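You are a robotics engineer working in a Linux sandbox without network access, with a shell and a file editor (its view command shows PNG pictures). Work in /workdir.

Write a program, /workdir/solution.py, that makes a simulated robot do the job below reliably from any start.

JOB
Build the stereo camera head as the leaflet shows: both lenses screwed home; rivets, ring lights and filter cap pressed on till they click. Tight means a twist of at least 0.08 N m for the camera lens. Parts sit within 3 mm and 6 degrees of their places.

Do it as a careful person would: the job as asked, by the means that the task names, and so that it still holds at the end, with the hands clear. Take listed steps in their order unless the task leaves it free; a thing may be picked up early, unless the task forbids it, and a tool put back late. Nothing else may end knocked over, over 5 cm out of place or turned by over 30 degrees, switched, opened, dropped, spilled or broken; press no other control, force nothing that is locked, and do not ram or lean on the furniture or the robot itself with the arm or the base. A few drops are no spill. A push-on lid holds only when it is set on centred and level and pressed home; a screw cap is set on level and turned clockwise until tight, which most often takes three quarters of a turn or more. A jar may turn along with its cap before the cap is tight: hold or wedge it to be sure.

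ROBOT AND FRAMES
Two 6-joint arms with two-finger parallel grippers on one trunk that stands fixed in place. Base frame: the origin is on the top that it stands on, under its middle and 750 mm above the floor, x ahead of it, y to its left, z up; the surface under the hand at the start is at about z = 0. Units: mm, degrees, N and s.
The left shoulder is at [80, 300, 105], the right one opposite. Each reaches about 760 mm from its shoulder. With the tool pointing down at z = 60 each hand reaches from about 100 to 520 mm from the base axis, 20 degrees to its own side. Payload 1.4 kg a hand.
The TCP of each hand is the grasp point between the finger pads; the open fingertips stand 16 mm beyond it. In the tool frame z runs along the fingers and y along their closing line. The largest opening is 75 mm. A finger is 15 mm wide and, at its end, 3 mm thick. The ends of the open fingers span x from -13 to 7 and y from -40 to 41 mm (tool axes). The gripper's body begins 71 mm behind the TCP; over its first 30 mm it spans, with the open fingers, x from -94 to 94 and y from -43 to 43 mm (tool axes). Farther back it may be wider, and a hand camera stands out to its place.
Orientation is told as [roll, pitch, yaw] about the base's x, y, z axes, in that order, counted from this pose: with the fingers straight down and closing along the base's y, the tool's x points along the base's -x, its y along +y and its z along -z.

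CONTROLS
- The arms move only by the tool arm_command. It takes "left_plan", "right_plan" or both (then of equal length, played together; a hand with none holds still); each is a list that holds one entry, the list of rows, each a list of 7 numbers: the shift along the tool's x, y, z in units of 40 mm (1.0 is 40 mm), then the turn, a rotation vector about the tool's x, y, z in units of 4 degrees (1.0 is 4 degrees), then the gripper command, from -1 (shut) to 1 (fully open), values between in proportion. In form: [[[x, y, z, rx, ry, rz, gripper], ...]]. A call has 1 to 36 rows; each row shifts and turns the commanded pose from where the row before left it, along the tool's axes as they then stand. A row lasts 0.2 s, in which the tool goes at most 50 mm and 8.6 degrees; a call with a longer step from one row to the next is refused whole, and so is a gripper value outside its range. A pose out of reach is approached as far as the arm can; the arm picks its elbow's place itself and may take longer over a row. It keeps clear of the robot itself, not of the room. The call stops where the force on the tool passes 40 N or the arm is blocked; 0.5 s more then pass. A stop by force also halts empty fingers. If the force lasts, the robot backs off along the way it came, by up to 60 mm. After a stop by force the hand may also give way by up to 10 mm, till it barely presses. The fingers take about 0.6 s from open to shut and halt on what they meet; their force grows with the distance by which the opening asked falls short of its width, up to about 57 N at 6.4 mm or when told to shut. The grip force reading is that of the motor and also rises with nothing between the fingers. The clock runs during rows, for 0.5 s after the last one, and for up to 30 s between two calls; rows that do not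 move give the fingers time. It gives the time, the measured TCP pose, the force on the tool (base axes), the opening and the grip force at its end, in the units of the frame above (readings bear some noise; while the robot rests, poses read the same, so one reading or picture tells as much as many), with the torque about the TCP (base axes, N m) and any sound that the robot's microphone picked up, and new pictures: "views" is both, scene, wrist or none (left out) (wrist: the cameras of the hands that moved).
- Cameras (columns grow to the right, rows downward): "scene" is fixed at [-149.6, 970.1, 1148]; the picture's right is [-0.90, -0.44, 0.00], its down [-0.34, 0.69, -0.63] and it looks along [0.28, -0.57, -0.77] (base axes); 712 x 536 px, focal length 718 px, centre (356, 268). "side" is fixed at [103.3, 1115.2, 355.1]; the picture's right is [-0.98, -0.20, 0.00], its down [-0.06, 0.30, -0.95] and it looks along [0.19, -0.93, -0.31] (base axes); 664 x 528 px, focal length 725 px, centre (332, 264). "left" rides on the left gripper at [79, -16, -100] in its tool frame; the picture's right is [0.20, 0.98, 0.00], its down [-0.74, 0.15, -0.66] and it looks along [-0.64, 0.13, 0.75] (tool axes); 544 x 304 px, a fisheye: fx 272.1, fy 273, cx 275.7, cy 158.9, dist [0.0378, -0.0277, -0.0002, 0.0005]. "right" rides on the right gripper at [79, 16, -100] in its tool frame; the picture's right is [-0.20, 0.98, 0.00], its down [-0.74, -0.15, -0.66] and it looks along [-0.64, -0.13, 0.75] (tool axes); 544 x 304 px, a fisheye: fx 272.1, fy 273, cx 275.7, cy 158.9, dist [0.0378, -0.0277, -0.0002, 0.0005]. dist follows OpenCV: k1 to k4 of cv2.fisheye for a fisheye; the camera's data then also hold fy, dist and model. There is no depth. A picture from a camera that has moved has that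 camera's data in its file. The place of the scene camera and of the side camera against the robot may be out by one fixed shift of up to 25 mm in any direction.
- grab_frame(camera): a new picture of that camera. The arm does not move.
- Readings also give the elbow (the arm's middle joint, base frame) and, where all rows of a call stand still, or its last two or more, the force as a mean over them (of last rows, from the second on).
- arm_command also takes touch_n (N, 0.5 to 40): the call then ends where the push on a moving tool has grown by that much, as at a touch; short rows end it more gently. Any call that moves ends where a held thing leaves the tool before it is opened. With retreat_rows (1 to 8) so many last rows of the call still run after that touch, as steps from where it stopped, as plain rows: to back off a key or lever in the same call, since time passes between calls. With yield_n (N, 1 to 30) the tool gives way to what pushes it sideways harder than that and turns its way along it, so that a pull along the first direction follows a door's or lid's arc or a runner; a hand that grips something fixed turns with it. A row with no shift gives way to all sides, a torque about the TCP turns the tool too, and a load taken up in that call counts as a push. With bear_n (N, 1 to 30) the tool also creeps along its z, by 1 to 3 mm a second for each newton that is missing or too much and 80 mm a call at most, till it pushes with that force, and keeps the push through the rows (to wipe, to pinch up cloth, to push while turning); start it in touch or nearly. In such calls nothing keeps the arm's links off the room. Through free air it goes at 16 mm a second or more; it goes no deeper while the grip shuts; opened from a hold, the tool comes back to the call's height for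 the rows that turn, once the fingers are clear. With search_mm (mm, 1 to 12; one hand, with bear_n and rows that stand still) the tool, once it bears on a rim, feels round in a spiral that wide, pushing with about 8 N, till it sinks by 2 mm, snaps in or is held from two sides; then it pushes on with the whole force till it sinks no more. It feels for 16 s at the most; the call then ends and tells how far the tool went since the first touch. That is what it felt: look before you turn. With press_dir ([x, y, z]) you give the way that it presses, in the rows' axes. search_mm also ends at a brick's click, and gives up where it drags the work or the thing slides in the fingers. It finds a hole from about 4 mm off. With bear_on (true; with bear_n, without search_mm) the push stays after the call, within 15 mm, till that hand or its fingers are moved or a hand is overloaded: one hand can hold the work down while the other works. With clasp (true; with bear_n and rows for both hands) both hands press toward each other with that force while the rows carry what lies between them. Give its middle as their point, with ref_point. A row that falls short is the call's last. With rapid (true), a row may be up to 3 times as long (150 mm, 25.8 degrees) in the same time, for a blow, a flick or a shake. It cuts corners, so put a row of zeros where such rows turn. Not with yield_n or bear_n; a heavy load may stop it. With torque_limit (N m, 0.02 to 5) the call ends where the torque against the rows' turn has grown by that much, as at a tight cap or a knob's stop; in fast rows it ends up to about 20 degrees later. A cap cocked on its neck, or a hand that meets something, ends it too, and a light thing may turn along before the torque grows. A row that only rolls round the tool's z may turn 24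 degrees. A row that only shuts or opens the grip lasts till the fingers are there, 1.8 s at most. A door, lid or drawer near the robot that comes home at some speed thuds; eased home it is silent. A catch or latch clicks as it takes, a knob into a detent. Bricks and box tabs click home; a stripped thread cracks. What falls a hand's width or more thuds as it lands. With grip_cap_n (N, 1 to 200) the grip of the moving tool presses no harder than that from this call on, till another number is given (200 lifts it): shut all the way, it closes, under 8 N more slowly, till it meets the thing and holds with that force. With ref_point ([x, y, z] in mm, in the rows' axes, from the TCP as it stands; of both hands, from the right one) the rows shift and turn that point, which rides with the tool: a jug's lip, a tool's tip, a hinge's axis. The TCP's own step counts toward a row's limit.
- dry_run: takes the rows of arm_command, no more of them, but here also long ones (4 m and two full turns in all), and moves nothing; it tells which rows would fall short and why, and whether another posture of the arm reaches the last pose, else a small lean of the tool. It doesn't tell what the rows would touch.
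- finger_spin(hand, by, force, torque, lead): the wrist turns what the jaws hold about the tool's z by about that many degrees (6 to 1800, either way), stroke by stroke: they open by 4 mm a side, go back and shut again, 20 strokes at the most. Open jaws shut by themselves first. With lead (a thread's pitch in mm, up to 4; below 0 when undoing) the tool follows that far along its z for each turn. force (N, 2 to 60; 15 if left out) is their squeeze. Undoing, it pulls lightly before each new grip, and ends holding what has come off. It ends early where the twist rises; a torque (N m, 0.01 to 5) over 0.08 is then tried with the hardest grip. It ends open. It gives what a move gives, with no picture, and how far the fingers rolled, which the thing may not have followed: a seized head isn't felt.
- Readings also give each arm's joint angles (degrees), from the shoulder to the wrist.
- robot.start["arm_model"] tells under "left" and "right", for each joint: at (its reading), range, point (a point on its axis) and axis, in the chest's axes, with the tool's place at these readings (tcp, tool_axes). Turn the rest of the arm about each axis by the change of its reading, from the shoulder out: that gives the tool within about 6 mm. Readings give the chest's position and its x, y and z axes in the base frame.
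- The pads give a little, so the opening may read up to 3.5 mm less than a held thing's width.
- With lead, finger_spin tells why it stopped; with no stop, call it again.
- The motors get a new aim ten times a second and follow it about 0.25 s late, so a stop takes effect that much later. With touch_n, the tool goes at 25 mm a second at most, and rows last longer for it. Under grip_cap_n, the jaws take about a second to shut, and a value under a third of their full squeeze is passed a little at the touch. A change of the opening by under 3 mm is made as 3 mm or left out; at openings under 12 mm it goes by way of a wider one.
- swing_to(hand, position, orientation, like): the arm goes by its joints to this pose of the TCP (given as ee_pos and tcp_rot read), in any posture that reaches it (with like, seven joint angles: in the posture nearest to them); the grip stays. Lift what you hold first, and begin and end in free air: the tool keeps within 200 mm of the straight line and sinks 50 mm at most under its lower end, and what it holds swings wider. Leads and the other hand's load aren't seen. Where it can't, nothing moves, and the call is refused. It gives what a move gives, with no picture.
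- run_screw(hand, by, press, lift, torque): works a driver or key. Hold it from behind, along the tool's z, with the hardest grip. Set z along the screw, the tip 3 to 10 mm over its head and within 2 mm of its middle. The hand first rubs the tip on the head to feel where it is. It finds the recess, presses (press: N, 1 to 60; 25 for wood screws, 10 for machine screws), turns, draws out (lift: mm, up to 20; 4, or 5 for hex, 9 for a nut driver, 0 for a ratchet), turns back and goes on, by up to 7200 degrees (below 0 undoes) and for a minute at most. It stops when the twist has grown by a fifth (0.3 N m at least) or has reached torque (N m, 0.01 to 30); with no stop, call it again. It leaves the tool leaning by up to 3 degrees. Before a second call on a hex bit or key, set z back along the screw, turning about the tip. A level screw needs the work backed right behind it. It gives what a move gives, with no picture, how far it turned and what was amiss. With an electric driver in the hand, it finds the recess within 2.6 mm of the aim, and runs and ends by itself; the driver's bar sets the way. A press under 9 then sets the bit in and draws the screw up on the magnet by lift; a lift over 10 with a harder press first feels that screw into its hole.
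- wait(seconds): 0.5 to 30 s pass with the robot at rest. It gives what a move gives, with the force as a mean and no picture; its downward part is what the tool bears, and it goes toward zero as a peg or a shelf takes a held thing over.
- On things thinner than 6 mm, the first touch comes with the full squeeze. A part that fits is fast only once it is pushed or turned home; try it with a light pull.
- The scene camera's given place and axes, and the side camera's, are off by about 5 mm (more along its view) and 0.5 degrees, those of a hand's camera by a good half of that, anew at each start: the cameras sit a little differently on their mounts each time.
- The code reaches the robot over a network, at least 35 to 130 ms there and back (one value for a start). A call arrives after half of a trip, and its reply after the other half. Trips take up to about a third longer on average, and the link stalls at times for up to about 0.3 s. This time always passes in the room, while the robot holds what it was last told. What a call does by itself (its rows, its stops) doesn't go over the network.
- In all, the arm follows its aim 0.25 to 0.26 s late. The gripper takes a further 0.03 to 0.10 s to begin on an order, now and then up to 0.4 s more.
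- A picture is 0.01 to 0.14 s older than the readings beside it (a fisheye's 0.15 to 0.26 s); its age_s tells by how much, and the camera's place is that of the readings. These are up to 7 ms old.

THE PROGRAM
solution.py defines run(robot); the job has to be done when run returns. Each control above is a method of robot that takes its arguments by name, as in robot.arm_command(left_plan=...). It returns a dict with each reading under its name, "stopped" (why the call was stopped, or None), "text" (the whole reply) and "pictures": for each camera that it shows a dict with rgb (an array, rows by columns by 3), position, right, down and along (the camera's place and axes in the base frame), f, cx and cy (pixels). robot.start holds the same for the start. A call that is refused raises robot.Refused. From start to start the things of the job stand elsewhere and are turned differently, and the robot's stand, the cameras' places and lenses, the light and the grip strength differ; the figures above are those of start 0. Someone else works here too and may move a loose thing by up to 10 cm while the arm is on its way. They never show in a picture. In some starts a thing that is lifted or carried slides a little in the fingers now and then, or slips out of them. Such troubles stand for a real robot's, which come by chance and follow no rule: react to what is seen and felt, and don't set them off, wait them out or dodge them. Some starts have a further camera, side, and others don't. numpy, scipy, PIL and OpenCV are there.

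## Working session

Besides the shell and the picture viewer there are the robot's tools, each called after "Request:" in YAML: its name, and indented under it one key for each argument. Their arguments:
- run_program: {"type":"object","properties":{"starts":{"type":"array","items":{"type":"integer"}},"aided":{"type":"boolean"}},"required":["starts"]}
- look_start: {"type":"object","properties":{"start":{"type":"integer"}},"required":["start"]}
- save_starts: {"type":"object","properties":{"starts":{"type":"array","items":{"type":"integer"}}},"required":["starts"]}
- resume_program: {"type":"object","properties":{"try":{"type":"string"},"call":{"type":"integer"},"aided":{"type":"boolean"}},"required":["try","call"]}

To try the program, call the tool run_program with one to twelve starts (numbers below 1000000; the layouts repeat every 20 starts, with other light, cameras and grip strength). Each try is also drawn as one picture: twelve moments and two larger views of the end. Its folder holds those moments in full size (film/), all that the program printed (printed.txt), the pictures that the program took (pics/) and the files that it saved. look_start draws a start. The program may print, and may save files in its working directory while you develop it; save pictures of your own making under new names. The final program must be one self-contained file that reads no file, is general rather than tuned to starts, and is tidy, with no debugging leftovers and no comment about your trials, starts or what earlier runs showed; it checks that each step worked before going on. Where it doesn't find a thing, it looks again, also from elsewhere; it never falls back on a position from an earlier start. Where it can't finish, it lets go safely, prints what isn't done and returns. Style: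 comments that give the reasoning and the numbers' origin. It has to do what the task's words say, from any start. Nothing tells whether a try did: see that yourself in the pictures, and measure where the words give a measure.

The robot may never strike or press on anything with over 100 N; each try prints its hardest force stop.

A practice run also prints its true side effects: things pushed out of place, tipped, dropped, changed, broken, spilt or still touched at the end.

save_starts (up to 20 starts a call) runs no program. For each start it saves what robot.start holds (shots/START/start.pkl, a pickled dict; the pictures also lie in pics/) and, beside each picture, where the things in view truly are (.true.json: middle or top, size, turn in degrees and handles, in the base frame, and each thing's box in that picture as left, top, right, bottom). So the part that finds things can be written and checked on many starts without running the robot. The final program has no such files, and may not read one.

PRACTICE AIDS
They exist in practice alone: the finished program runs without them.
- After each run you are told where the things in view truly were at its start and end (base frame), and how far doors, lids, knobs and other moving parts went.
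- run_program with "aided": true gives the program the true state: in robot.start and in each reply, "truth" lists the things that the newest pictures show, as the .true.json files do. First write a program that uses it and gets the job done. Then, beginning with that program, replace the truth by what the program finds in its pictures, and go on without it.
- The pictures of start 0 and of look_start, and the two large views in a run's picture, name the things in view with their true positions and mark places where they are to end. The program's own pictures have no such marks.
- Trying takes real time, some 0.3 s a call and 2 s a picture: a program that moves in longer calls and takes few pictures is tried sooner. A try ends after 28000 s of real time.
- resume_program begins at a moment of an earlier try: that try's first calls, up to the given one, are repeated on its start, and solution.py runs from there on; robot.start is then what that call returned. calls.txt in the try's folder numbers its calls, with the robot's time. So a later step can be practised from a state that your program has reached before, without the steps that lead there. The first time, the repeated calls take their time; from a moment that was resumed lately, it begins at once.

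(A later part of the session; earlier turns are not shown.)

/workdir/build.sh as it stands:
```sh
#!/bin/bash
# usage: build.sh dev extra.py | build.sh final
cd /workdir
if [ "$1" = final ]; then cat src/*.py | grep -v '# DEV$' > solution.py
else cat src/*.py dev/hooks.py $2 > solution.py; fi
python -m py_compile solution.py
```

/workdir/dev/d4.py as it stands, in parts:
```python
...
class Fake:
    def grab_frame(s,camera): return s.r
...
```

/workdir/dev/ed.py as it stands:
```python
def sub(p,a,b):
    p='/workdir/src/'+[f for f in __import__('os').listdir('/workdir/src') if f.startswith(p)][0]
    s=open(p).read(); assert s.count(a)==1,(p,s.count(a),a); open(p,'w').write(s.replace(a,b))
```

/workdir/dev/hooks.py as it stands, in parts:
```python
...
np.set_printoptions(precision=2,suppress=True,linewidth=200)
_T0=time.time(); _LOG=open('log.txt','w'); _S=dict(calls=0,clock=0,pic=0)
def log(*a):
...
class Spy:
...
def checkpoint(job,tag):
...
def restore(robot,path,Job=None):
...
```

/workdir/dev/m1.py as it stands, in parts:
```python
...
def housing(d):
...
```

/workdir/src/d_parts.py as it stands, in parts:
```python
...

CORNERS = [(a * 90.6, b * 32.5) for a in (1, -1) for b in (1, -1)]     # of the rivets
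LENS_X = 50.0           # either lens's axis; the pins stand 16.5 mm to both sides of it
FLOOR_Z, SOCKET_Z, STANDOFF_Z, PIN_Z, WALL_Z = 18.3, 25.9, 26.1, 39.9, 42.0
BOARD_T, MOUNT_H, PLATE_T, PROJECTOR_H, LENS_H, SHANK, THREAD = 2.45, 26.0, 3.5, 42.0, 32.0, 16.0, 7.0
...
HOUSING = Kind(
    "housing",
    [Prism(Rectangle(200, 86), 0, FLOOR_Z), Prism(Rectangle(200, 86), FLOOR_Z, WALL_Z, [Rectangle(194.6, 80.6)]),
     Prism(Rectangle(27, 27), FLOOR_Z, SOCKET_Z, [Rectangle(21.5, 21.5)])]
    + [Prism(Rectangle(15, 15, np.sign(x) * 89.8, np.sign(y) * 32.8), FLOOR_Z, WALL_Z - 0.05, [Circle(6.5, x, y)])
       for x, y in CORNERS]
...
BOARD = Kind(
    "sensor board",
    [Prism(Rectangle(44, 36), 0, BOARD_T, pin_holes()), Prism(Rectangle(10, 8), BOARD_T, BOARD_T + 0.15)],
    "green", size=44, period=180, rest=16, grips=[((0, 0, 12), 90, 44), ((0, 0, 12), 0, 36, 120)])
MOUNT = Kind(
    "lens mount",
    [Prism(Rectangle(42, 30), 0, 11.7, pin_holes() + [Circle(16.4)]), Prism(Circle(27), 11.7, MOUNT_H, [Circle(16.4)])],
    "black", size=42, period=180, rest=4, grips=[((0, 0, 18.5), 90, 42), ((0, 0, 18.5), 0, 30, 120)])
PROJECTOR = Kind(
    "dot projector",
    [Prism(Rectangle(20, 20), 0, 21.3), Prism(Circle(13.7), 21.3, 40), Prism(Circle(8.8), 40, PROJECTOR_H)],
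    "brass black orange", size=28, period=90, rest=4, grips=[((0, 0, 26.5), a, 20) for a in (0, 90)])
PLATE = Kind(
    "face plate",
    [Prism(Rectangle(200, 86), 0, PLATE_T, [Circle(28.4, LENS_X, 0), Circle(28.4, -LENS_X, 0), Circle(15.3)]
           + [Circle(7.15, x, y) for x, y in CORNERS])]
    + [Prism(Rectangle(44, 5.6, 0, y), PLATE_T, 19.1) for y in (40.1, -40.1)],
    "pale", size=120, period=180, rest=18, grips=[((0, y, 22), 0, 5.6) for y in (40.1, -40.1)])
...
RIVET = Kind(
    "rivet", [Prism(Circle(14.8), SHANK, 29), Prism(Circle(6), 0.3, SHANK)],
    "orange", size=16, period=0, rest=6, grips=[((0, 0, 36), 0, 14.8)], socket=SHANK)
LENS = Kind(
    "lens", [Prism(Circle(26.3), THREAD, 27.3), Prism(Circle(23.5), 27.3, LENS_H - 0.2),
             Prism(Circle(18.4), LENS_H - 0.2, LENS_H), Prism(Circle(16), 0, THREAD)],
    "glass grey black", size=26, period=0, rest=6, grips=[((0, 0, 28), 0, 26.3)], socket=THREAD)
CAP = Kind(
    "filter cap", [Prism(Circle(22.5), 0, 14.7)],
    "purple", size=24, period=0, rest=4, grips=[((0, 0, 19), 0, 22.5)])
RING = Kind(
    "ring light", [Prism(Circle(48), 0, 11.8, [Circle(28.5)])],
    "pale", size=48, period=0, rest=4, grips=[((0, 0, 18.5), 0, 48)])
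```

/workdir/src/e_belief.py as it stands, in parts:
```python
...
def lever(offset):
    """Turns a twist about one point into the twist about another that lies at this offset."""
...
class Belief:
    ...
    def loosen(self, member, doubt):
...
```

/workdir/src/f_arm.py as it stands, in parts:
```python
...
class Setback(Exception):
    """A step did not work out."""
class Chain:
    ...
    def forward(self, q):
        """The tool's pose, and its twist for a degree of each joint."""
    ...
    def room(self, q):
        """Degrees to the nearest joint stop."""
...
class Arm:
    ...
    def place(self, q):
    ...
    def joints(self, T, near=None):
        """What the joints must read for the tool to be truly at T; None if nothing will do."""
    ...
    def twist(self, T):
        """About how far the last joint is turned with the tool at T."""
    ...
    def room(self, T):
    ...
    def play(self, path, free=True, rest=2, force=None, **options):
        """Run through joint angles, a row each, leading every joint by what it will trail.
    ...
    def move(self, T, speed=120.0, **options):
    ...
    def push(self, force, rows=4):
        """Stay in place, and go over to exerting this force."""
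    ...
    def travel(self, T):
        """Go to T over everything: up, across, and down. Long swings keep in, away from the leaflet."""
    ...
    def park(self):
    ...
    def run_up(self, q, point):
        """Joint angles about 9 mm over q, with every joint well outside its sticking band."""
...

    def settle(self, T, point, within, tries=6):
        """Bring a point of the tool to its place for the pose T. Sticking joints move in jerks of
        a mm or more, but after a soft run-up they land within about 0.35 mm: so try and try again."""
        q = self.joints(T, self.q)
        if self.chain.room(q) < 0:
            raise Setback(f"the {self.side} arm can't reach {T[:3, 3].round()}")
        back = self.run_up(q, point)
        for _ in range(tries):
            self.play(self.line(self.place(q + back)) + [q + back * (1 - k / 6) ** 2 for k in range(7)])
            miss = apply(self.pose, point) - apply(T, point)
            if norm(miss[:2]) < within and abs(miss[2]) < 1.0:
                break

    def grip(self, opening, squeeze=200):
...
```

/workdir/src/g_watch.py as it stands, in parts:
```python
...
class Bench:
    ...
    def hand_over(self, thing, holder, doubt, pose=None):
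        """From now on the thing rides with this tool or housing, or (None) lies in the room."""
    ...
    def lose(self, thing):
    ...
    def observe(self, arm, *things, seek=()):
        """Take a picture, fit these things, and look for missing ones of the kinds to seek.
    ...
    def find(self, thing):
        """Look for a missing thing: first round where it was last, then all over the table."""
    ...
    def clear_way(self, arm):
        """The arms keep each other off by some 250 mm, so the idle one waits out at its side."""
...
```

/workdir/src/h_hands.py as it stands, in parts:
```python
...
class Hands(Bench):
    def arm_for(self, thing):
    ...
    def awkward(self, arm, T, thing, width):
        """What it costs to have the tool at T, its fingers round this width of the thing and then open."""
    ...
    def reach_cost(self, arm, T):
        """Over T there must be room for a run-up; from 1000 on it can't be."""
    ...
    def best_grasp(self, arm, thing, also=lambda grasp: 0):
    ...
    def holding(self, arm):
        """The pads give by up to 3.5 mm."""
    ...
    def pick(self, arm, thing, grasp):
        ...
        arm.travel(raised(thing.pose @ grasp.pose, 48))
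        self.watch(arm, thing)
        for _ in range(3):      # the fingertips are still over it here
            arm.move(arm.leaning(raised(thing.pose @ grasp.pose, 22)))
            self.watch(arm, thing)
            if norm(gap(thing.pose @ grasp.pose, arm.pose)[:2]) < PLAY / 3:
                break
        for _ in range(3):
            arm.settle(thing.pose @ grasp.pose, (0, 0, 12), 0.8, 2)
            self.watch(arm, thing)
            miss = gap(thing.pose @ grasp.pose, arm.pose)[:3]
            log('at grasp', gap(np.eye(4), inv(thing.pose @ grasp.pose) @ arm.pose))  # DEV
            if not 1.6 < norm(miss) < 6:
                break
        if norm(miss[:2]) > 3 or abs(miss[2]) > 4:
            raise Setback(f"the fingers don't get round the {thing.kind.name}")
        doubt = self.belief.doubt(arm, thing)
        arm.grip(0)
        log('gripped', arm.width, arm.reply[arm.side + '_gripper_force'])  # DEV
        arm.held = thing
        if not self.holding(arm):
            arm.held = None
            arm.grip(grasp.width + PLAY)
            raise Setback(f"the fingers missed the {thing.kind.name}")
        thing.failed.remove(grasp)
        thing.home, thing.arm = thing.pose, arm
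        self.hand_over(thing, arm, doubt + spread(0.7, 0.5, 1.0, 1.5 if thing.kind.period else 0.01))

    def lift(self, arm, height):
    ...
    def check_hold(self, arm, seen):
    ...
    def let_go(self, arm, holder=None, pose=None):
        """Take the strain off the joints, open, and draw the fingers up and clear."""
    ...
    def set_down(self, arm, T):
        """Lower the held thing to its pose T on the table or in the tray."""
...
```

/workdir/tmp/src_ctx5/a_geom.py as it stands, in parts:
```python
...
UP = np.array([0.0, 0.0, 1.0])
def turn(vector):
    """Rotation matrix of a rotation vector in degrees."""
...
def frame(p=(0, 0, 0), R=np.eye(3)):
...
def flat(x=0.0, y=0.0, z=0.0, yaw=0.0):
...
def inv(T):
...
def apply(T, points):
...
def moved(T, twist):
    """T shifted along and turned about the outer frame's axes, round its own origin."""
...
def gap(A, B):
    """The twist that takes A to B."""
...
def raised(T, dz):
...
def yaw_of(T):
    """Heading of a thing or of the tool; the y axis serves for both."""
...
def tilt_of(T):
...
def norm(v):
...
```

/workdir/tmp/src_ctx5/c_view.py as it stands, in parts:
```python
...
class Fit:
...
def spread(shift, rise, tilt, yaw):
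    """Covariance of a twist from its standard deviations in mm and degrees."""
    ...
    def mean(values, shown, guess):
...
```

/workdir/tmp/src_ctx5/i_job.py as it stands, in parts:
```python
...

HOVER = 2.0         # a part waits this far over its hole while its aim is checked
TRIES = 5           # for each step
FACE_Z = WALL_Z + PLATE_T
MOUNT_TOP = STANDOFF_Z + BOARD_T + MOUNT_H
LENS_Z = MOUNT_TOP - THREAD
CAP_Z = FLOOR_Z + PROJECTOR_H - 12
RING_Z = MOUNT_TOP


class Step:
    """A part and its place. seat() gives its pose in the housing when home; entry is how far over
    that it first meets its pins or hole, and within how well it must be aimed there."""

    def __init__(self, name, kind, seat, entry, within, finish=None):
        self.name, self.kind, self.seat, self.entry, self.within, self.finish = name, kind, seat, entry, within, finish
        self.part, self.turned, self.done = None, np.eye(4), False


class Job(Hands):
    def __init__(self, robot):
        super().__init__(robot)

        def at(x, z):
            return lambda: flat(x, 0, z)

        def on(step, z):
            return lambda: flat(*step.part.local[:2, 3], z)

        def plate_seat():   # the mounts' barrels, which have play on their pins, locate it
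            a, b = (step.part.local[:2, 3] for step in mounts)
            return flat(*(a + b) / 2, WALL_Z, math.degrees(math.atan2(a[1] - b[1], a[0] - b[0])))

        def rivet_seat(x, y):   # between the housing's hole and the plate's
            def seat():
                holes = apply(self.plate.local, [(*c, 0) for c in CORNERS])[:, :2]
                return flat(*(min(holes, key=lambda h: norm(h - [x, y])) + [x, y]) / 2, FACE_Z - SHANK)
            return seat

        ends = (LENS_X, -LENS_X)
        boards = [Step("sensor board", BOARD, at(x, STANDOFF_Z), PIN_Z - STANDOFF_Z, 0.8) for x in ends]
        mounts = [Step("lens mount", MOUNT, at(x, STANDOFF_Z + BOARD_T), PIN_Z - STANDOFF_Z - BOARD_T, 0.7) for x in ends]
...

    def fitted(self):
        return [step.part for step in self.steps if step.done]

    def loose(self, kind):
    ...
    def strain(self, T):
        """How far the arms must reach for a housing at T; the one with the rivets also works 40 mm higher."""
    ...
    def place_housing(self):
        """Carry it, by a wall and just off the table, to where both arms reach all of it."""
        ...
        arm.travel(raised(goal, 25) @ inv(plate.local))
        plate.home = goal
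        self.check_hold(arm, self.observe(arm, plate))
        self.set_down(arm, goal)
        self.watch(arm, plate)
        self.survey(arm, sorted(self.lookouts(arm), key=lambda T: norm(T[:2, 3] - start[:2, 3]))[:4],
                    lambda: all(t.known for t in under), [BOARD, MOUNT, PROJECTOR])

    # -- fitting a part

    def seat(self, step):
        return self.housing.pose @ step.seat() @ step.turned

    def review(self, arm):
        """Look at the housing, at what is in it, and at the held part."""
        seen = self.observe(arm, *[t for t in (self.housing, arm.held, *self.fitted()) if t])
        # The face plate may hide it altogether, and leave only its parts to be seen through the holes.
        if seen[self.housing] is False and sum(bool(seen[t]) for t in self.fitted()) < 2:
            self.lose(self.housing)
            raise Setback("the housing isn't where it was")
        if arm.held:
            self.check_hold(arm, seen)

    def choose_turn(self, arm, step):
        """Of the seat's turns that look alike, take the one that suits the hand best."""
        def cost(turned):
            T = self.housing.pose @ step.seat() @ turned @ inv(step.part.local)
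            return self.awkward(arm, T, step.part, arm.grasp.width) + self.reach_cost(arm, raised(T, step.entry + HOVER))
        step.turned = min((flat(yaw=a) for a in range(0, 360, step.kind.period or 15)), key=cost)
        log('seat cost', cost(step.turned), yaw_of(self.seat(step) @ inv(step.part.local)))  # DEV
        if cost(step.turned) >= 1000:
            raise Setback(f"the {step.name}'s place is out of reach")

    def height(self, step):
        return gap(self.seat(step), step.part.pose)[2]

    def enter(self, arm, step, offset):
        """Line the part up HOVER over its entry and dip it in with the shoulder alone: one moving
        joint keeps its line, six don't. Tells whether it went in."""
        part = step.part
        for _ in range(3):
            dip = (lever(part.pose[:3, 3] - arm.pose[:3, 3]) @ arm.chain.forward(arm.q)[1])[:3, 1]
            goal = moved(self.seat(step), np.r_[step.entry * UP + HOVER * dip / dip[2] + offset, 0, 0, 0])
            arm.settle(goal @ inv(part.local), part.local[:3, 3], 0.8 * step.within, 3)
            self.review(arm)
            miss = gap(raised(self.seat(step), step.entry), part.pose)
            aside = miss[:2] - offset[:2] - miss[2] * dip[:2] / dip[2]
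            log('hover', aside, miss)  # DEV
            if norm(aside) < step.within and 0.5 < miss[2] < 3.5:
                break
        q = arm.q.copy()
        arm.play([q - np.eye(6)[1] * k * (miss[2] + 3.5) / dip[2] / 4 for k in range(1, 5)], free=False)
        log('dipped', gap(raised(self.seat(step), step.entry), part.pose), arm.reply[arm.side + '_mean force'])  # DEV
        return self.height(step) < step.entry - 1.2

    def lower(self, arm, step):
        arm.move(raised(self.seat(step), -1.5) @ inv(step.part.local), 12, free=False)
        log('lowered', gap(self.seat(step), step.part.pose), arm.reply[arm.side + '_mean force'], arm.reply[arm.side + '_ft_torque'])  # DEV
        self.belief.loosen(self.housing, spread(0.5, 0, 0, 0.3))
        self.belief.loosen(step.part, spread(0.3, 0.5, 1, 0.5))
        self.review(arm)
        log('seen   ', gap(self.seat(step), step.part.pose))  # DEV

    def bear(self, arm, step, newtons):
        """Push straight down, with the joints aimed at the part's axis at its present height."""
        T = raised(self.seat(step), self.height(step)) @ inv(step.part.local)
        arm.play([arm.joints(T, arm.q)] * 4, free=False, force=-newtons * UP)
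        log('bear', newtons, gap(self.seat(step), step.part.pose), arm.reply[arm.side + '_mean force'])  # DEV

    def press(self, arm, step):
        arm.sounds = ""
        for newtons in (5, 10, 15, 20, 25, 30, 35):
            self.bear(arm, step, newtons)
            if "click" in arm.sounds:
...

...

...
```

```bash
cd /workdir; python - <<'E'
exec(open('dev/ed.py').read())
s=open('src/i_job.py').read()
a=s.index('HOVER = 2.0'); b=s.index('    def fitted(self):')
s=s[:a]+'''HOVER = 2.0         # a part waits this far over its hole while its aim is checked
TRIES = 5           # for each step
REACH = 425.0       # how far from its base an arm still gets over a rivet's hole, fingers down
PLATE_Z = WALL_Z + 0.3
FACE_Z = PLATE_Z + PLATE_T
MOUNT_Z = STANDOFF_Z + BOARD_T
MOUNT_TOP = MOUNT_Z + MOUNT_H
POST_Z = 40.0       # where a rivet meets the housing
NOSE_TOP = FLOOR_Z + 40
LENS_Z, LENS_TURNS = 49.1, 3      # a lens runs down 3 mm on a thread of 1 mm pitch
RING_Z = FACE_Z
# The last joint's friction alone reads as up to 0.07 N m. The pads slip round a lens at about
# 0.008 N m for each N of squeeze, so a light grip gives twice the 0.08 N m asked for, and no more.
SCREW_GRIP, TIGHT = 20.0, 0.15


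class Step:
    """A part and its place. Heights are those of the part's foot over the table.
    seat: gives its pose in the housing when home, and mouth, where to aim it on the way in.
    entry: where it meets its pins or hole, which it must hit to within so many mm at span from its axis.
    ledge: where it may catch once it is guided. stop: how far short of home it waits for its finish."""

    def __init__(self, kind, seat, entry, within, span=0.0, mouth=None, ledge=None, finish=None, stop=0.0):
        self.kind, self.name, self.seat, self.mouth = kind, kind.name, seat, mouth or seat
        self.entry, self.within, self.span, self.ledge, self.finish, self.stop = entry, within, span, ledge, finish, stop
        self.part, self.turned = None, np.eye(4)
        self.entered = self.fast = self.done = False


class Job(Hands):
    def __init__(self, robot):
        super().__init__(robot)

        def at(x, y, z):
            return lambda: flat(x, y, z)

        def on(step, z):
            return lambda: flat(*step.part.local[:2, 3], z)

        def barrels():      # the mounts have a mm of play on their pins
            a, b = (step.part.local[:2, 3] for step in mounts)
            return flat(*(a + b) / 2, PLATE_Z, math.degrees(math.atan2(a[1] - b[1], a[0] - b[0])))

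        def plate_hole(x, y):   # on the side of it that is toward the housing's hole
            def mouth():
                off = min(apply(self.plate.local, [(*c, 0) for c in CORNERS])[:, :2] - [x, y], key=norm)
                return flat(*[x, y] + off * max(1 - 0.2 / norm(off), 0), FACE_Z - SHANK)
            return mouth

        ends = (LENS_X, -LENS_X)
        boards = [Step(BOARD, at(x, 0, STANDOFF_Z), PIN_Z, 0.8, 16.5) for x in ends]
        mounts = [Step(MOUNT, at(x, 0, MOUNT_Z), PIN_Z, 0.7, 16.5) for x in ends]
        projector = Step(PROJECTOR, at(0, 0, FLOOR_Z), SOCKET_Z, 0.65, 10)
        plate = Step(PLATE, at(0, 0, PLATE_Z), MOUNT_TOP, 0.7, LENS_X, barrels, MOUNT_TOP)
        rivets = [Step(RIVET, at(*c, FACE_Z - SHANK), FACE_Z, 0.5, 0, plate_hole(*c), POST_Z, self.press, 2) for c in CORNERS]
        lenses = [Step(LENS, on(mount, LENS_Z), MOUNT_TOP, 0.5, finish=self.screw, stop=LENS_TURNS) for mount in mounts]
        cap = Step(CAP, on(projector, FACE_Z), NOSE_TOP, 0.5, finish=self.press, stop=2)
        rings = [Step(RING, on(lens, RING_Z), LENS_Z + 27.3, 0.7, finish=self.press, stop=30) for lens in lenses]
        self.steps = [*boards, *mounts, projector, plate, *rivets, *lenses, cap, *rings]

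'''+s[b:]
a=s.index('    # -- fitting a part')
s=s[:a]+'''    # -- fitting a part

    def seat(self, step):
        return self.housing.pose @ step.seat() @ step.turned

    def mouth(self, step, z):
        """The pose in which the part is lined up for its way in, at height z."""
        T = self.housing.pose @ step.mouth() @ step.turned
        return raised(T, z - step.mouth()[2, 3])

    def level(self, step):
        """The part's height, measured from the housing."""
        return apply(inv(self.housing.pose), step.part.pose[:3, 3])[2]

    def review(self, arm):
        """Look at the housing, with all that is in it, and at the held part."""
        seen = self.observe(arm, self.housing, arm.held)
        self.check_hold(arm, seen)
        if seen[self.housing] is False:
            self.lose(self.housing)
            raise Setback("the housing isn't where it was")

    def stir(self):
        """After a touch the housing may have moved a little, and its parts within their play."""
        self.belief.loosen(self.housing, spread(0.4, 0, 0, 0.25))
        for part in self.fitted():
            self.belief.loosen(part, spread(0.35, 0, 0, 0.3 if part.kind.period else 0))

    def bring(self, arm, step):
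        """Carry the part over its place, in whichever of its like turns suits the hand best."""
        part = step.part

        def cost(turned):
            T = self.housing.pose @ step.seat() @ turned @ inv(part.local)
            rise = step.entry + HOVER - step.seat()[2, 3]
            return self.awkward(arm, T, part, arm.grasp.width) + self.reach_cost(arm, raised(T, rise))

        step.turned = min((flat(yaw=a) for a in range(0, 360, step.kind.period or 15)), key=cost)
        log('seat cost', cost(step.turned), yaw_of(self.seat(step) @ inv(part.local)))  # DEV
        if cost(step.turned) >= 1000:
            raise Setback(f"the {step.name}'s place is out of reach")
        self.clear_way(arm)
        if step.kind is PLATE:      # first beside the housing, where it doesn't hide it
            arm.travel(self.mouth(step, step.entry + 22) @ flat(y=np.sign(arm.grasp.pose[1, 3]) * -50) @ inv(part.local))
            self.review(arm)
            arm.move(self.mouth(step, step.entry + 14) @ inv(part.local))
        else:
            arm.travel(self.mouth(step, step.entry + 18) @ inv(part.local))
        self.review(arm)

    def enter(self, arm, step, offset):
        """Line the part up HOVER over its entry and dip it in with the shoulder alone: one moving
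        joint keeps its line, six don't. Tells whether it went in."""
        part = step.part
        ends = apply(part.local, [(step.span, 0, 0), (-step.span, 0, 0)])
        for _ in range(3):
            dip = (lever(part.pose[:3, 3] - arm.pose[:3, 3]) @ arm.chain.forward(arm.q)[1])[:3, 1]
            goal = moved(self.mouth(step, step.entry), np.r_[HOVER * dip / dip[2] + offset, 0, 0, 0])
            arm.settle(goal @ inv(part.local), ends, 0.8 * step.within, 3)
            self.review(arm)
            miss = gap(self.mouth(step, step.entry), part.pose)
            aside = norm(miss[:2] - offset[:2] - miss[2] * dip[:2] / dip[2])
            log('hover', aside, miss)  # DEV
            if math.hypot(aside, step.span * math.radians(miss[5])) < step.within and 0.5 < miss[2] < 3.5:
                break
        q = arm.q.copy()
        arm.play([q - np.eye(6)[1] * k * (miss[2] + 3.5) / dip[2] / 4 for k in range(1, 5)], free=False)
        log('dipped', gap(self.mouth(step, step.entry), part.pose), arm.reply[arm.side + '_mean force'])  # DEV
        return self.level(step) < step.entry - 1.2

    def sink(self, arm, step, z):
        """Lower the part on its seat's axis toward height z. The soft joints make 0.5 N of each mm that it stays short."""
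        arm.move(raised(self.seat(step), z - step.seat()[2, 3]) @ inv(step.part.local), 12, free=False)
        log('sunk', z, gap(self.seat(step), step.part.pose), 'level', self.level(step), arm.reply[arm.side + '_mean force'])  # DEV

    def wiggle(self, arm, step):
        """The part is guided, but bears on an edge. Lean on it lightly and push it to and fro, each
        time along another line, until it drops. What guides it is light and slides along."""
        way = gap(step.part.pose, self.seat(step))
        heading = math.degrees(math.atan2(way[1], way[0]))
        for k in range(12):
            if self.level(step) < step.ledge - 1.2:
                break
            arm.push(min(1.6 + 0.2 * k, 3) * turn((0, 0, heading + 160 * k))[:, 0] - 2.0 * UP, 3)
            log('wiggle', k, gap(self.seat(step), step.part.pose), arm.reply[arm.side + '_mean force'])  # DEV
        arm.push(np.zeros(3), 2)
        self.stir()
        return self.level(step) < step.ledge - 1.2

    def insert(self, arm, step):
        home = step.seat()[2, 3]
        for k in range(7):
            # The pictures may be off by a few tenths of a mm, so later tries go round the aim.
            inside = self.enter(arm, step, 0.5 * (k > 1) * turn((0, 0, 144 * k))[:, 0])
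            if step.ledge and (inside or step.ledge == step.entry):
                if step.ledge < step.entry:
                    self.sink(arm, step, step.ledge - 3.5)
                inside = self.level(step) < step.ledge - 1.2 or self.wiggle(arm, step)
            if inside:
                self.sink(arm, step, home + step.stop * (step.kind is not RING) - 1.5)
                self.stir()
                self.belief.loosen(step.part, spread(0.3, 0.5, 1, 0.5))
                self.review(arm)
                log('seen', gap(self.seat(step), step.part.pose))  # DEV
                if self.level(step) < home + step.stop + 2.5:
                    return
        raise Setback(f"the {step.name} won't go in")

    def press(self, arm, step):
        """Push straight down, harder and harder, until it clicks. From about 25 N on a part slides in the fingers."""
        for newtons in range(8, 29, 4):
            if not arm.snapped:
                T = raised(self.seat(step), self.level(step) - step.seat()[2, 3]) @ inv(step.part.local)
                arm.play([arm.joints(T, arm.q)] * 4, free=False, force=-newtons * UP)
                log('bear', newtons, gap(self.seat(step), step.part.pose), arm.reply[arm.side + '_mean force'])  # DEV
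        return arm.snapped

    def screw(self, arm, step):
        """Turn the lens clockwise, stroke by stroke, until the pads slip round it with enough twist."""
        start, axis = arm.pose, frame(step.part.pose[:3, 3])

        def pose(angle):
            return axis @ flat(yaw=angle) @ inv(axis) @ start

        def roll(begin, end, **options):
            path = [arm.q]
            for angle in np.linspace(begin, end, math.ceil(abs(end - begin) / 7.5) + 1)[1:]:
                path.append(arm.joints(pose(angle), path[-1]))
            arm.play(path[1:], free=False, **options)
            return arm.reply[arm.side + "_ft_torque"][2]

        def limit(way):     # as far as the joints allow, with the last one at most 80 degrees off its middle
            angle = 0
            while way * arm.twist(start) + way * (angle + 5 * way) <= 80 and arm.room(pose(angle + 5 * way)) > 3:
                angle += 5 * way
            return angle

        first, last = limit(1), limit(-1)
        if first - last < 40:
            raise Setback("there is no room to turn the lens")
        begin, turned, squeeze = 0, 0, SCREW_GRIP
        while turned < 360 * (LENS_TURNS + 3):
            if begin - last > 25:
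                arm.grip(0, squeeze)
                # Two readings, some way apart, must agree: one alone may be a joint that stuck.
                twists = [roll(begin, last + 20, force=-4 * UP)]
                if twists[0] > TIGHT or turned + begin - last > 360 * LENS_TURNS:
                    twists.append(roll(last + 20, last))
                else:
                    last_angle = last + 20
                turned += begin - (last if len(twists) > 1 else last + 20)
                log('stroke', turned, twists, squeeze, arm.width, arm.reply[arm.side + '_gripper_force'], arm.pose[2, 3] - start[2, 3])  # DEV
                if min(twists) > TIGHT and turned > 360 * LENS_TURNS:
                    return True
                if turned > 360 * LENS_TURNS + 200:
                    squeeze = min(squeeze + 4, 36)
                begin = last if len(twists) > 1 else last + 20
                arm.push(np.zeros(3), 2)
            arm.grip(arm.grasp.width + 8)
            roll(begin, first)
            begin = first
        return False

    def inspect(self, arm, step):
        """See that the part sits right, and from now on count it as one with the housing."""
        part, seat = step.part, step.seat() @ step.turned
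        seen = self.observe(arm, self.housing, part)[part]
        miss = gap(seat, part.local)
        right = seen and norm(miss[:3]) < 2.5 and norm(miss[3:5]) < 4
        log('PLACED', step.name, seen, miss, part.local[2, 3])  # DEV
        if not step.fast and not (right and not step.finish):
            if not seen:
                self.lose(part)
            step.entered = bool(step.finish and seen and norm(miss[:2]) < 2.5 and miss[2] < step.stop + 2.5)
            raise Setback(f"the {step.name} doesn't sit right")
        pose = moved(seat, miss * [1, 1, 0, 0, 0, 1] * bool(right))
        self.hand_over(part, self.housing, spread(0.4, 0.1, 0.1, 0.4 if part.kind.period else 0.01), self.housing.pose @ pose)
        step.done = part.seated = True

    def fit(self, step):
        if not self.housing.known:
            self.regain_housing()
        # A part that went astray in an earlier try comes first: it may be in the way.
        part = step.part = step.part or min(self.loose(step.kind), key=lambda t: (not t.known, t.pose[0, 3]))
        if not part.known:
            step.entered = False
            self.find(part)
        arm = part.arm if part.holder else self.arm_for(part)
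        if not step.fast:
            if arm.held is not part:
                self.pick(arm, part, self.best_grasp(arm, part))
                arm.snapped = False
                if not step.entered:
                    self.lift(arm, 30)
                    log('in hand', inv(part.local)[:3, 3], tilt_of(part.pose))  # DEV
            if not step.entered:
                self.bring(arm, step)
                checkpoint(self, 'over')  # DEV
                self.insert(arm, step)
                step.entered = True
            try:
                step.fast = bool(step.finish and step.finish(arm, step))
            finally:    # what may be fast is never lifted again
                short = 0 if step.fast or not step.finish else step.stop
                self.let_go(arm, self.housing, raised(self.seat(step), short))
        self.inspect(arm, step)

    def regain_housing(self):
        self.find(self.housing)
        if self.strain(self.housing.pose) > REACH and not self.plate.seated:
            for arm in self.arms:
                self.put_back(arm)
            self.place_housing()

    def put_back(self, arm):
        part = arm.held
        if part:
            if part.kind is not HOUSING:
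                arm.travel(raised(part.home, 25) @ inv(part.local))
            self.set_down(arm, part.home)
            if not part.known:
                self.lose(part)

    def recover(self):
        """After a setback: see what the hands still hold, and get clear. A part that is held well stays in the hand."""
        for arm in self.arms:
            part = arm.held
            if part and not self.holding(arm):
                arm.held, arm.force = None, np.zeros(3)
                self.lose(part)
            elif part and (not part.known or part.kind is HOUSING or not self.begun):
                self.put_back(arm)
            if not arm.parked:
                arm.play(arm.rise(), free=False, force=np.zeros(3))

    def attempt(self, action, *arguments):
        for left in reversed(range(TRIES)):
            try:
                if left < TRIES - 1:
                    self.recover()
                return action(*arguments)
            except Setback as why:
                log('SETBACK', why)  # DEV
                if not left:
                    raise

    def prepare(self):
        self.begun = False
        self.attempt(self.look_round)
        self.attempt(self.place_housing)
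        self.attempt(self.clear_plate)

    def assemble(self):
        self.begun = True
        for step in self.steps:
            if not step.done:
                checkpoint(self, 'before')  # DEV
                self.attempt(self.fit, step)
        for arm in self.arms:
            arm.park()
'''
open('src/i_job.py','w').write(s)
sub('d_','CORNERS = [(a * 90.6, b * 32.5) for a in (1, -1) for b in (1, -1)]     # of the rivets','CORNERS = [(a * 90.6, b * 32.5) for a, b in ((1, 1), (-1, -1), (1, -1), (-1, 1))]     # of the rivets, crosswise')
sub('f_','''    def settle(self, T, point, within, tries=6):
        """Bring a point of the tool to its place''','''    def settle(self, T, points, within, tries=6):
        """Bring points of the tool to their places''')
sub('f_','''        back = self.run_up(q, point)
''','''        back = self.run_up(q, np.mean(points, 0))
''')
sub('f_','''            miss = apply(self.pose, point) - apply(T, point)
            if norm(miss[:2]) < within and abs(miss[2]) < 1.0:
''','''            miss = apply(self.pose, points) - apply(T, points)
            if norm(miss[:, :2]) / math.sqrt(len(miss)) < within and abs(miss[:, 2].mean()) < 1.0:
''')
sub('h_','(0, 0, 12), 0.8, 2)','[(0, 0, 12)], 0.8, 2)')
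sub('h_','''        thing.home, thing.arm = thing.pose, arm
''','''        thing.home, thing.arm = thing.home if thing.holder else thing.pose, arm
''')
E
cat dev/hooks.py | grep -n "steps" 
```

```text
36:    d={k:v for k,v in job.__dict__.items() if k!='steps'}
37:    P(open('o/state_%d.pkl'%_S['calls'],'wb')).dump((d,[(s.part,s.turned,s.done) for s in job.steps],dict(_S))); log('STATE',tag,[s.done for s in job.steps].count(True),'wall',time.time()-_T0,'cpu',time.process_time())
42:    d,steps,S=U(open(path,'rb')).load(); _S.update(S)
44:    for s,(p,t,dn) in zip(job.steps,steps): s.part,s.turned,s.done=p,t,dn
```

```bash
cd /workdir; python - <<'E'
exec(open('dev/ed.py').read())
s=open('src/i_job.py').read()
a=s.index('        def limit(way):'); b=s.index('    def inspect(self')
s=s[:a]+'''        def limit(step):    # as far as the joints allow, with the last one at most 80 degrees off its middle
            angle = 0
            while np.sign(step) * (arm.twist(start) + angle) < 80 and arm.room(pose(angle + step)) > 3:
                angle += step
            return angle

        first, last = limit(5), limit(-5)
        if first - last < 40:
            raise Setback("there is no room to turn the lens")
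        angle, turned, tight, squeeze = 0, 0, 0, SCREW_GRIP
        while turned < 360 * (LENS_TURNS + 3):
            if angle - last > 25:
                arm.grip(0, squeeze)
                twist = roll(angle, last, force=-4 * UP)
                angle, turned = last, turned + angle - last
                log('stroke', turned, twist, squeeze, arm.width, arm.reply[arm.side + '_gripper_force'], arm.pose[2, 3] - start[2, 3])  # DEV
                # Two strokes must agree: one reading alone may come from a joint that stuck.
                tight = tight + 1 if twist > TIGHT and turned >= 360 * LENS_TURNS else 0
                if tight == 2:
                    return True
                if not tight and turned > 360 * LENS_TURNS + 90:
                    squeeze = min(squeeze + 4, 36)
                arm.push(np.zeros(3), 2)
            arm.grip(arm.grasp.width + 8)
            back = last + 30 if tight else first
            roll(angle, back)
            angle = back
        return False

'''+s[b:]
open('src/i_job.py','w').write(s)
s=open('dev/hooks.py').read()
s=s.replace("[(s.part,s.turned,s.done) for s in job.steps],dict(_S)))","[(s.part,s.turned,s.done,s.entered,s.fast) for s in job.steps],dict(_S)))")
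s=s.replace("    for s,(p,t,dn) in zip(job.steps,steps): s.part,s.turned,s.done=p,t,dn","""    for s,x in zip(job.steps,steps): s.part,s.turned,s.done,s.entered,s.fast=(*x,False,False)[:5]
    for t in job.things:
        if not hasattr(t,'seated'): t.seated=t in job.fitted()
    for a in job.arms: a.snapped=getattr(a,'snapped',False)
    job.begun=True""")
s+='''
def truth_log(robot,job,side):
    L=list(robot.grab_frame(camera='scene').get('truth') or [])+list(robot.grab_frame(camera=side).get('truth') or [])
    H=[t for t in L if t['name']=='camera housing']
    if not H: return
    T=flat(*H[0]['centre'][:2],0,H[0]['yaw']); done=set()
    for t in L:
        p=apply(inv(T),t['centre'])
        if abs(p[0])<110 and abs(p[1])<50 and (t['name'],tuple(t['centre'])) not in done:
            done.add((t['name'],tuple(t['centre']))); log('TRUTH',t['name'],p.round(1),t['foot_top_z'],t['tilt'],t['yaw'])
'''
open('dev/hooks.py','w').write(s)
E
cat > dev/x8.py <<'E'
class X(Job):
    def inspect(s,arm,step):
        try: Job.inspect(s,arm,step)
        finally: truth_log(arm.robot,s,arm.side)
def run(robot):
    robot=Spy(robot); s=restore(robot,'/workdir/runs/017_start1/o/state_513.pkl',X)
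    try:
        # the rivets of that try are loose: leave them out of the picture
        for st in s.steps:
            if st.kind is RIVET: st.part.known=False; st.part.seated=False; st.part.holder=None
            elif st.done:
                seat=st.seat()@st.turned; m=gap(seat,st.part.local); log(st.name,m)
                s.hand_over(st.part,s.housing,spread(0.6,0.1,0.1,0.4),s.housing.pose@moved(seat,m.clip(-1,1)*[1,1,0,0,0,1]))
        step=next(x for x in s.steps if not x.done); step.entered=True
        s.assemble()
    except Exception: log(traceback.format_exc())
E
./build.sh dev dev/x8.py
```

```text
(no output)
```

Request:
resume_program:
  try: "017_start1"
  call: 513
  aided: true

```text
start 1: the program ran to its end; ended at 891 s after 0 calls; force stops 0; side effects: head lens1 is still touched; picture: runs/020_start1/film.png
truly, at the start (base frame, mm): camera housing middle [278.0, 71.0, 21.0], turned 62.0 degrees; dot projector middle [186.0, 538.0, 25.0], turned -86.0 degrees; face plate middle [319.0, 447.0, 28.0], turned -91.0 degrees; sensor board middle [250.0, 520.0, 18.0], turned -86.0 degrees; lens mount middle [191.0, 474.0, 17.0], turned -86.0 degrees; sensor board middle [257.0, 430.0, 20.0], turned -86.0 degrees; lens mount middle [196.0, 408.0, 17.0], turned -86.0 degrees; push rivet middle [218.0, -145.0, 21.0], turned -90.0 degrees; push rivet middle [218.0, -195.0, 21.0], turned -90.0 degrees; push rivet middle [218.0, -245.0, 21.0], turned -90.0 degrees; push rivet middle [218.0, -295.0, 21.0], turned -90.0 degrees; camera lens middle [300.0, -160.0, 22.0], turned -90.0 degrees; camera lens middle [300.0, -226.0, 22.0], turned -90.0 degrees; ring light middle [366.0, -172.0, 10.0], turned -90.0 degrees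; ring light middle [366.0, -268.0, 10.0], turned -90.0 degrees; filter cap middle [300.0, -288.0, 12.0], turned -90.0 degrees
truly, at the end (base frame, mm): camera housing middle [224.0, -28.0, 21.0], turned 3.0 degrees; dot projector middle [224.0, -28.0, 39.0], turned 93.0 degrees; face plate middle [223.0, -29.0, 52.0], turned -177.0 degrees; lens mount middle [273.0, -25.0, 42.0], turned -177.0 degrees; sensor board middle [175.0, -30.0, 28.0], turned -177.0 degrees; lens mount middle [174.0, -31.0, 42.0], turned -177.0 degrees; push rivet middle [314.0, -51.0, 54.0], turned -43.0 degrees; push rivet middle [311.0, 14.0, 54.0], turned -43.0 degrees; push rivet middle [132.0, 0.0, 46.0], turned 25.0 degrees; push rivet middle [135.0, -65.0, 46.0], turned -65.0 degrees; camera lens middle [300.0, -160.0, 22.0], turned -90.0 degrees; camera lens middle [273.0, -26.0, 68.0], turned -59.0 degrees; ring light middle [366.0, -172.0, 10.0], turned -90.0 degrees; ring light middle [366.0, -268.0, 10.0], turned -90.0 degrees; filter cap middle [300.0, -288.0, 12.0], turned -90.0 degrees; sensor tray middle [281.0, 473.0, 9.0], turned -86.0 degrees
```

```bash
cd /workdir; cut -c1-220 runs/020_start1/log.txt | tail -30
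```

```text
 513   890 sensor board [ 0.51  0.32  0.61  0.39 -0.32 -0.12]
 513   890 sensor board [ 0.32 -0.15  0.24  0.59  0.06  0.38]
 513   890 lens mount [ 0.38  0.17 -2.21 -1.24  0.75 -3.99]
 513   890 lens mount [-0.25 -0.69 -1.56 -0.9   0.83  0.43]
 513   890 dot projector [ 0.31 -1.32 -1.6  -1.56  0.99  2.72]
 513   890 face plate [-0.36 -1.28 -1.95 -0.7   0.23  0.17]
 513   890 Traceback (most recent call last):
  File "solution.py", line 1928, in run
    s.assemble()
    ~~~~~~~~~~^^
  File "solution.py", line 1851, in assemble
    checkpoint(self, 'before')  # DEV
    ~~~~~~~~~~^^^^^^^^^^^^^^^^
  File "solution.py", line 1891, in checkpoint
    P(open('o/state_%d.pkl'%_S['calls'],'wb')).dump((d,[(s.part,s.turned,s.done,s.entered,s.fast) for s in job.steps],dict(_S))); log('STATE',tag,[s.done for s in job.steps].count(True),'wall',time.time()-_T0,'cpu',time.
      ~~~~^^^^^^^^^^^^^^^^^^^^^^^^^^^^^^^^^^^
FileNotFoundError: [Errno 2] No such file or directory: 'o/state_513.pkl'
```

```bash
cd /workdir; sed -i "s/^_T0=time.time(); /os.makedirs('o',exist_ok=True); _T0=time.time(); /" dev/hooks.py; ./build.sh dev dev/x8.py
```

```text
(no output)
```

Request:
resume_program:
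  try: "017_start1"
  call: 513
  aided: true

```text
start 1: the program ran to its end; ended at 1353 s after 226 calls; force stops 0; side effects: none; picture: runs/021_start1/film.png
truly, at the start (base frame, mm): camera housing middle [278.0, 71.0, 21.0], turned 62.0 degrees; dot projector middle [186.0, 538.0, 25.0], turned -86.0 degrees; face plate middle [319.0, 447.0, 28.0], turned -91.0 degrees; sensor board middle [250.0, 520.0, 18.0], turned -86.0 degrees; lens mount middle [191.0, 474.0, 17.0], turned -86.0 degrees; sensor board middle [257.0, 430.0, 20.0], turned -86.0 degrees; lens mount middle [196.0, 408.0, 17.0], turned -86.0 degrees; push rivet middle [218.0, -145.0, 21.0], turned -90.0 degrees; push rivet middle [218.0, -195.0, 21.0], turned -90.0 degrees; push rivet middle [218.0, -245.0, 21.0], turned -90.0 degrees; push rivet middle [218.0, -295.0, 21.0], turned -90.0 degrees; camera lens middle [300.0, -160.0, 22.0], turned -90.0 degrees; camera lens middle [300.0, -226.0, 22.0], turned -90.0 degrees; ring light middle [366.0, -172.0, 10.0], turned -90.0 degrees; ring light middle [366.0, -268.0, 10.0], turned -90.0 degrees; filter cap middle [300.0, -288.0, 12.0], turned -90.0 degrees
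truly, at the end (base frame, mm): camera housing middle [224.0, -28.0, 21.0], turned 3.0 degrees; face plate middle [224.0, -27.0, 52.0], turned -177.0 degrees; lens mount middle [175.0, -30.0, 42.0], turned -177.0 degrees; push rivet middle [367.0, 23.0, 8.0], turned 112.0 degrees; push rivet middle [310.0, 38.0, 8.0], turned 3.0 degrees; push rivet middle [132.0, 1.0, 46.0], turned 31.0 degrees; push rivet middle [135.0, -64.0, 46.0], turned -57.0 degrees; camera lens middle [175.0, -30.0, 65.0], turned -59.0 degrees; camera lens middle [275.0, -25.0, 65.0], turned -60.0 degrees; ring light middle [174.0, -29.0, 52.0], turned -89.0 degrees; ring light middle [274.0, -24.0, 52.0], turned -119.0 degrees; filter cap middle [224.0, -28.0, 54.0], turned -29.0 degrees; sensor tray middle [281.0, 473.0, 9.0], turned -86.0 degrees; test lamp switch middle [417.0, -511.0, 30.0], turned to 7.0 degrees (shut -7.0, open 7.0); violet test lamp middle [436.0, -486.0, 42.0], turned 142.0 degrees; lens tray middle [288.0, -220.0, 11.0], turned -90.0 degrees
truly, parts that move: table scale tare button slides from 0 (shut) to 2 (open) mm: -0 at the start, -0 to -0 on the way, -0 at the end; test lamp switch turns from -7 (shut) to 7 (open) degrees: 7 at the start, 7 to 7 on the way, 7 at the end
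```

```bash
cd /workdir; grep -v ' share ' runs/021_start1/log.txt | grep -v 'TRUTH \(lens mount\|face\|camera housing\|sensor\|dot\)' | cut -c1-170 | tail -n +7
```

```text
 513   890 STATE before 10 wall 1.34 cpu 0.33
 515   895 stroke 80 0.04 20.00 25.70 23.90 -0.72
 520   910 stroke 245 0.03 20.00 26.10 16.50 -0.77
 525   928 stroke 410 0.02 20.00 25.70 16.20 -0.85
 530   944 stroke 575 0.01 20.00 25.70 16.50 -0.97
 535   959 stroke 740 0.03 20.00 26.10 16.00 -1.33
 540   974 stroke 905 0.02 20.00 26.10 16.40 -1.04
 545   991 stroke 1070 0.02 20.00 26.10 16.00 -1.43
 550  1007 stroke 1235 0.18 20.00 25.70 16.50 -1.65
 555  1015 stroke 1265 0.15 20.00 25.70 15.90 -3.43
 560  1032 stroke 1430 0.18 24.00 25.70 20.50 -4.81
 565  1039 stroke 1460 0.19 24.00 25.70 20.30 -2.76
 569  1044 PLACED lens True [-0.08  0.01 -0.06  0.19 -0.08  0.  ] 49.04
 571  1044 TRUTH push rivet [ 88.2 -16.6  53. ] [43.0, 64.0] 90 5.00
 571  1044 TRUTH push rivet [-90.4  32.8  46. ] [31.0, 60.0] 0 25.00
 571  1044 TRUTH push rivet [-90.8 -32.3  46. ] [31.0, 60.0] 0 -65.00
 571  1044 TRUTH camera lens [49.1  0.4 65. ] [49.0, 81.0] 0 -60.00
 571  1044 STATE before 11 wall 320.63 cpu 1.52
 571  1044 grasp lens 5.11 0 40.00 0.63
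 578  1055 at grasp [-1.26  0.67 -0.18  0.28  0.31 -0.64]
 579  1056 gripped 25.70 54.00
 581  1058 in hand [ 0.81  0.56 27.82] 0.63
 581  1058 seat cost 2.23 71.84
 584  1062 STATE over 11 wall 349.68 cpu 3.81
 588  1070 hover 0.05 [0.07 0.31 2.61 0.13 0.   0.15]
 589  1073 dipped [-0.02 -0.45 -2.53 -0.59  0.36  0.05] [-0.37, -0.13, 4.34]
 590  1074 sunk 50.60 [ 0.    0.06  3.3   0.04  0.03 -0.05] level 52.40 [0.72, 1.18, 0.74]
 591  1074 seen [-0.12 -0.08  2.97 -0.07  0.11 -0.09]
 593  1079 stroke 85 -0.01 20.00 25.70 23.60 -0.89
 598  1095 stroke 250 0.03 20.00 26.10 16.40 -0.18
 603  1110 stroke 415 0.01 20.00 25.70 16.40 -0.11
 608  1126 stroke 580 0.03 20.00 25.70 16.10 -0.56
 613  1142 stroke 745 0.03 20.00 26.10 16.40 -0.56
 618  1157 stroke 910 -0.01 20.00 26.10 17.10 -0.66
 623  1173 stroke 1075 0.08 20.00 25.70 16.30 -0.63
 628  1188 stroke 1240 0.22 20.00 26.10 17.10 -0.95
 633  1197 stroke 1270 0.28 20.00 26.10 16.10 -1.12
 637  1201 PLACED lens True [ 0.14  0.21 -0.01 -0.07  0.11 -0.  ] 49.09
 639  1201 TRUTH push rivet [ 88.2 -16.6  53. ] [43.0, 64.0] 90 5.00
 639  1201 TRUTH push rivet [-90.4  32.8  46. ] [31.0, 60.0] 0 25.00
 639  1201 TRUTH push rivet [-90.8 -32.3  46. ] [31.0, 60.0] 0 -65.00
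 639  1201 TRUTH camera lens [-50.    0.6  65. ] [49.0, 81.0] 0 -60.00
 639  1201 TRUTH camera lens [49.1  0.4 65. ] [49.0, 81.0] 0 -60.00
 639  1201 STATE before 12 wall 654.21 cpu 5.92
 639  1201 grasp filter cap 0.77 0 0.00 0.82
 647  1213 at grasp [-0.34  1.06  0.94  0.01 -0.1  -0.22]
 648  1214 gripped 21.80 54.30
 650  1216 in hand [ 0.58 -0.09 17.58] 1.60
 650  1216 seat cost 101.13 61.07
 653  1222 STATE over 12 wall 686.09 cpu 7.04
 656  1227 hover 1.45 [-1.09  0.99  2.07  0.46 -0.32  0.18]
 659  1233 hover 0.21 [ 0.31  0.28  1.56 -0.11 -0.09  0.16]
 660  1235 dipped [-0.03 -0.72 -4.75 -0.83  0.67  0.05] [-0.61, -0.04, 0.69]
 661  1237 sunk 46.30 [-0.67  0.15  2.95  0.28  0.01 -0.35] level 48.75 [0.89, 1.22, 2.17]
 662  1237 seen [-0.4   0.03  2.91  0.55 -0.01 -0.44]
 663  1239 bear 8 [-0.02  0.32  1.39  0.07  0.15 -0.33] [-0.11, -0.61, 6.51]
 664  1241   !! arm_command  heard: snap
 664  1241 bear 12 [-0.3   0.56  0.32 -0.16  0.17 -0.13] [-0.34, -0.48, 9.49]
 668  1246 PLACED filter cap True [-0.03  0.7   0.27  0.11 -0.12  0.  ] 46.07
 670  1246 TRUTH push rivet [ 88.2 -16.6  53. ] [43.0, 64.0] 90 5.00
 670  1246 TRUTH push rivet [-90.4  32.8  46. ] [31.0, 60.0] 0 25.00
 670  1246 TRUTH push rivet [-90.8 -32.3  46. ] [31.0, 60.0] 0 -65.00
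 670  1246 TRUTH camera lens [-50.    0.6  65. ] [49.0, 81.0] 0 -60.00
 670  1246 TRUTH camera lens [49.1  0.4 65. ] [49.0, 81.0] 0 -60.00
 670  1246 TRUTH filter cap [ 0.  0. 54.] [47.0, 62.0] 0 -29.00
 670  1246 STATE before 13 wall 745.47 cpu 9.05
 670  1246 grasp ring light 59.68 0 80.00 0.61
 677  1255 at grasp [ 0.5   0.02 -0.29  0.02  0.06  0.16]
 678  1257 gripped 46.20 53.60
 680  1259 in hand [-0.06 -0.69 17.94] 1.37
 680  1259 seat cost 0.44 51.08
 683  1264 STATE over 13 wall 772.02 cpu 10.07
 687  1272 hover 1.16 [-1.08 -0.29  1.5  -0.35 -0.3   0.17]
 690  1278 hover 0.27 [-0.06  0.36  2.44  0.03 -0.02  0.09]
 691  1280 dipped [-0.73  0.2  -1.73 -0.6   0.63 -0.01] [-0.77, 0.14, 0.05]
 692  1284 sunk 44.30 [-0.63  0.11  1.38 -0.31  0.5  -0.41] level 47.18 [0.84, 1.16, 7.08]
 693  1284 seen [-0.74 -0.46  1.51  0.    0.57 -0.16]
 694  1286 bear 8 [-0.76 -0.45  1.11 -0.27  0.24 -0.56] [0.14, 0.3, 8.63]
 695  1288 bear 12 [-0.48 -0.82  0.58 -0.05  0.2  -0.46] [0.32, 0.82, 13.97]
 696  1289 bear 16 [-1.06 -0.46 -0.2  -0.19  0.18 -0.36] [0.78, 0.36, 16.27]
 697  1291   !! arm_command  heard: snap
 697  1291 bear 20 [-1.16 -0.18 -1.61 -0.11  0.12 -0.26] [1.13, 1.6, 20.31]
 701  1296 PLACED ring light True [-0.16 -0.49  0.08 -0.12  0.18 -0.  ] 45.88
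 703  1296 TRUTH push rivet [-90.4  32.8  46. ] [31.0, 60.0] 0 25.00
 703  1296 TRUTH push rivet [-90.8 -32.3  46. ] [31.0, 60.0] 0 -65.00
 703  1296 TRUTH camera lens [-50.    0.6  65. ] [49.0, 81.0] 0 -60.00
 703  1296 TRUTH camera lens [49.1  0.4 65. ] [49.0, 81.0] 0 -60.00
 703  1296 TRUTH ring light [50.  -0.6 52. ] [46.0, 58.0] 0 -120.00
 703  1296 TRUTH filter cap [ 0.  0. 54.] [47.0, 62.0] 0 -29.00
 703  1296 STATE before 14 wall 840.12 cpu 12.03
 703  1296 grasp ring light 53.30 0 80.00 0.59
 710  1305 at grasp [-0.28  0.09 -0.19 -0.17  0.04  0.08]
 711  1306 gripped 46.20 54.50
 713  1308 in hand [ 0.21  0.35 17.94] 0.86
 713  1308 seat cost 6.69 80.93
 716  1313 STATE over 14 wall 867.12 cpu 13.16
 718  1316 hover 1.71 [-1.68  0.    2.58  0.06 -0.01  0.23]
 722  1324 hover 0.94 [-0.86  0.26  2.47  0.02 -0.05  0.26]
 724  1327 hover 0.62 [0.67 0.08 1.75 0.06 0.03 0.01]
 725  1330 dipped [ 0.88 -1.15 -3.94 -1.07  0.54 -0.38] [-0.22, 0.23, -0.06]
 726  1333 sunk 44.30 [-0.08  0.69  2.12 -0.42  0.2  -0.29] level 47.92 [0.5, 0.91, 5.2]
 727  1333 seen [-0.24 -0.31  1.79 -0.46  0.52 -0.5 ]
 728  1336 bear 8 [-0.38 -0.37  1.69 -0.05 -0.06 -0.11] [0.67, 1.45, 7.66]
 729  1337 bear 12 [-0.42 -0.37  1.3  -0.03  0.04 -0.1 ] [0.46, 1.32, 11.6]
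 730  1339 bear 16 [-0.78 -0.3   0.81 -0.15 -0.04  0.1 ] [-0.02, -0.45, 12.75]
 731  1341   !! arm_command  heard: snap
 731  1341 bear 20 [-0.47 -0.74 -0.66 -0.21  0.18  0.1 ] [0.75, 0.71, 17.26]
 735  1346 PLACED ring light True [-0.23 -0.24  0.14  0.02  0.12  0.  ] 45.94
 737  1346 TRUTH push rivet [-90.4  33.8  46. ] [31.0, 60.0] 0 31.00
 737  1346 TRUTH push rivet [-90.8 -31.3  46. ] [31.0, 60.0] 0 -57.00
 737  1346 TRUTH camera lens [-49.    0.6  65. ] [49.0, 81.0] 0 -59.00
 737  1346 TRUTH camera lens [51.1  0.3 65. ] [49.0, 81.0] 0 -60.00
 737  1346 TRUTH ring light [-50.    1.6  52. ] [46.0, 58.0] 0 -89.00
 737  1346 TRUTH ring light [50.1  1.4 52. ] [46.0, 58.0] 0 -119.00
 737  1346 TRUTH filter cap [ 0.  0. 54.] [47.0, 62.0] 0 -29.00
```

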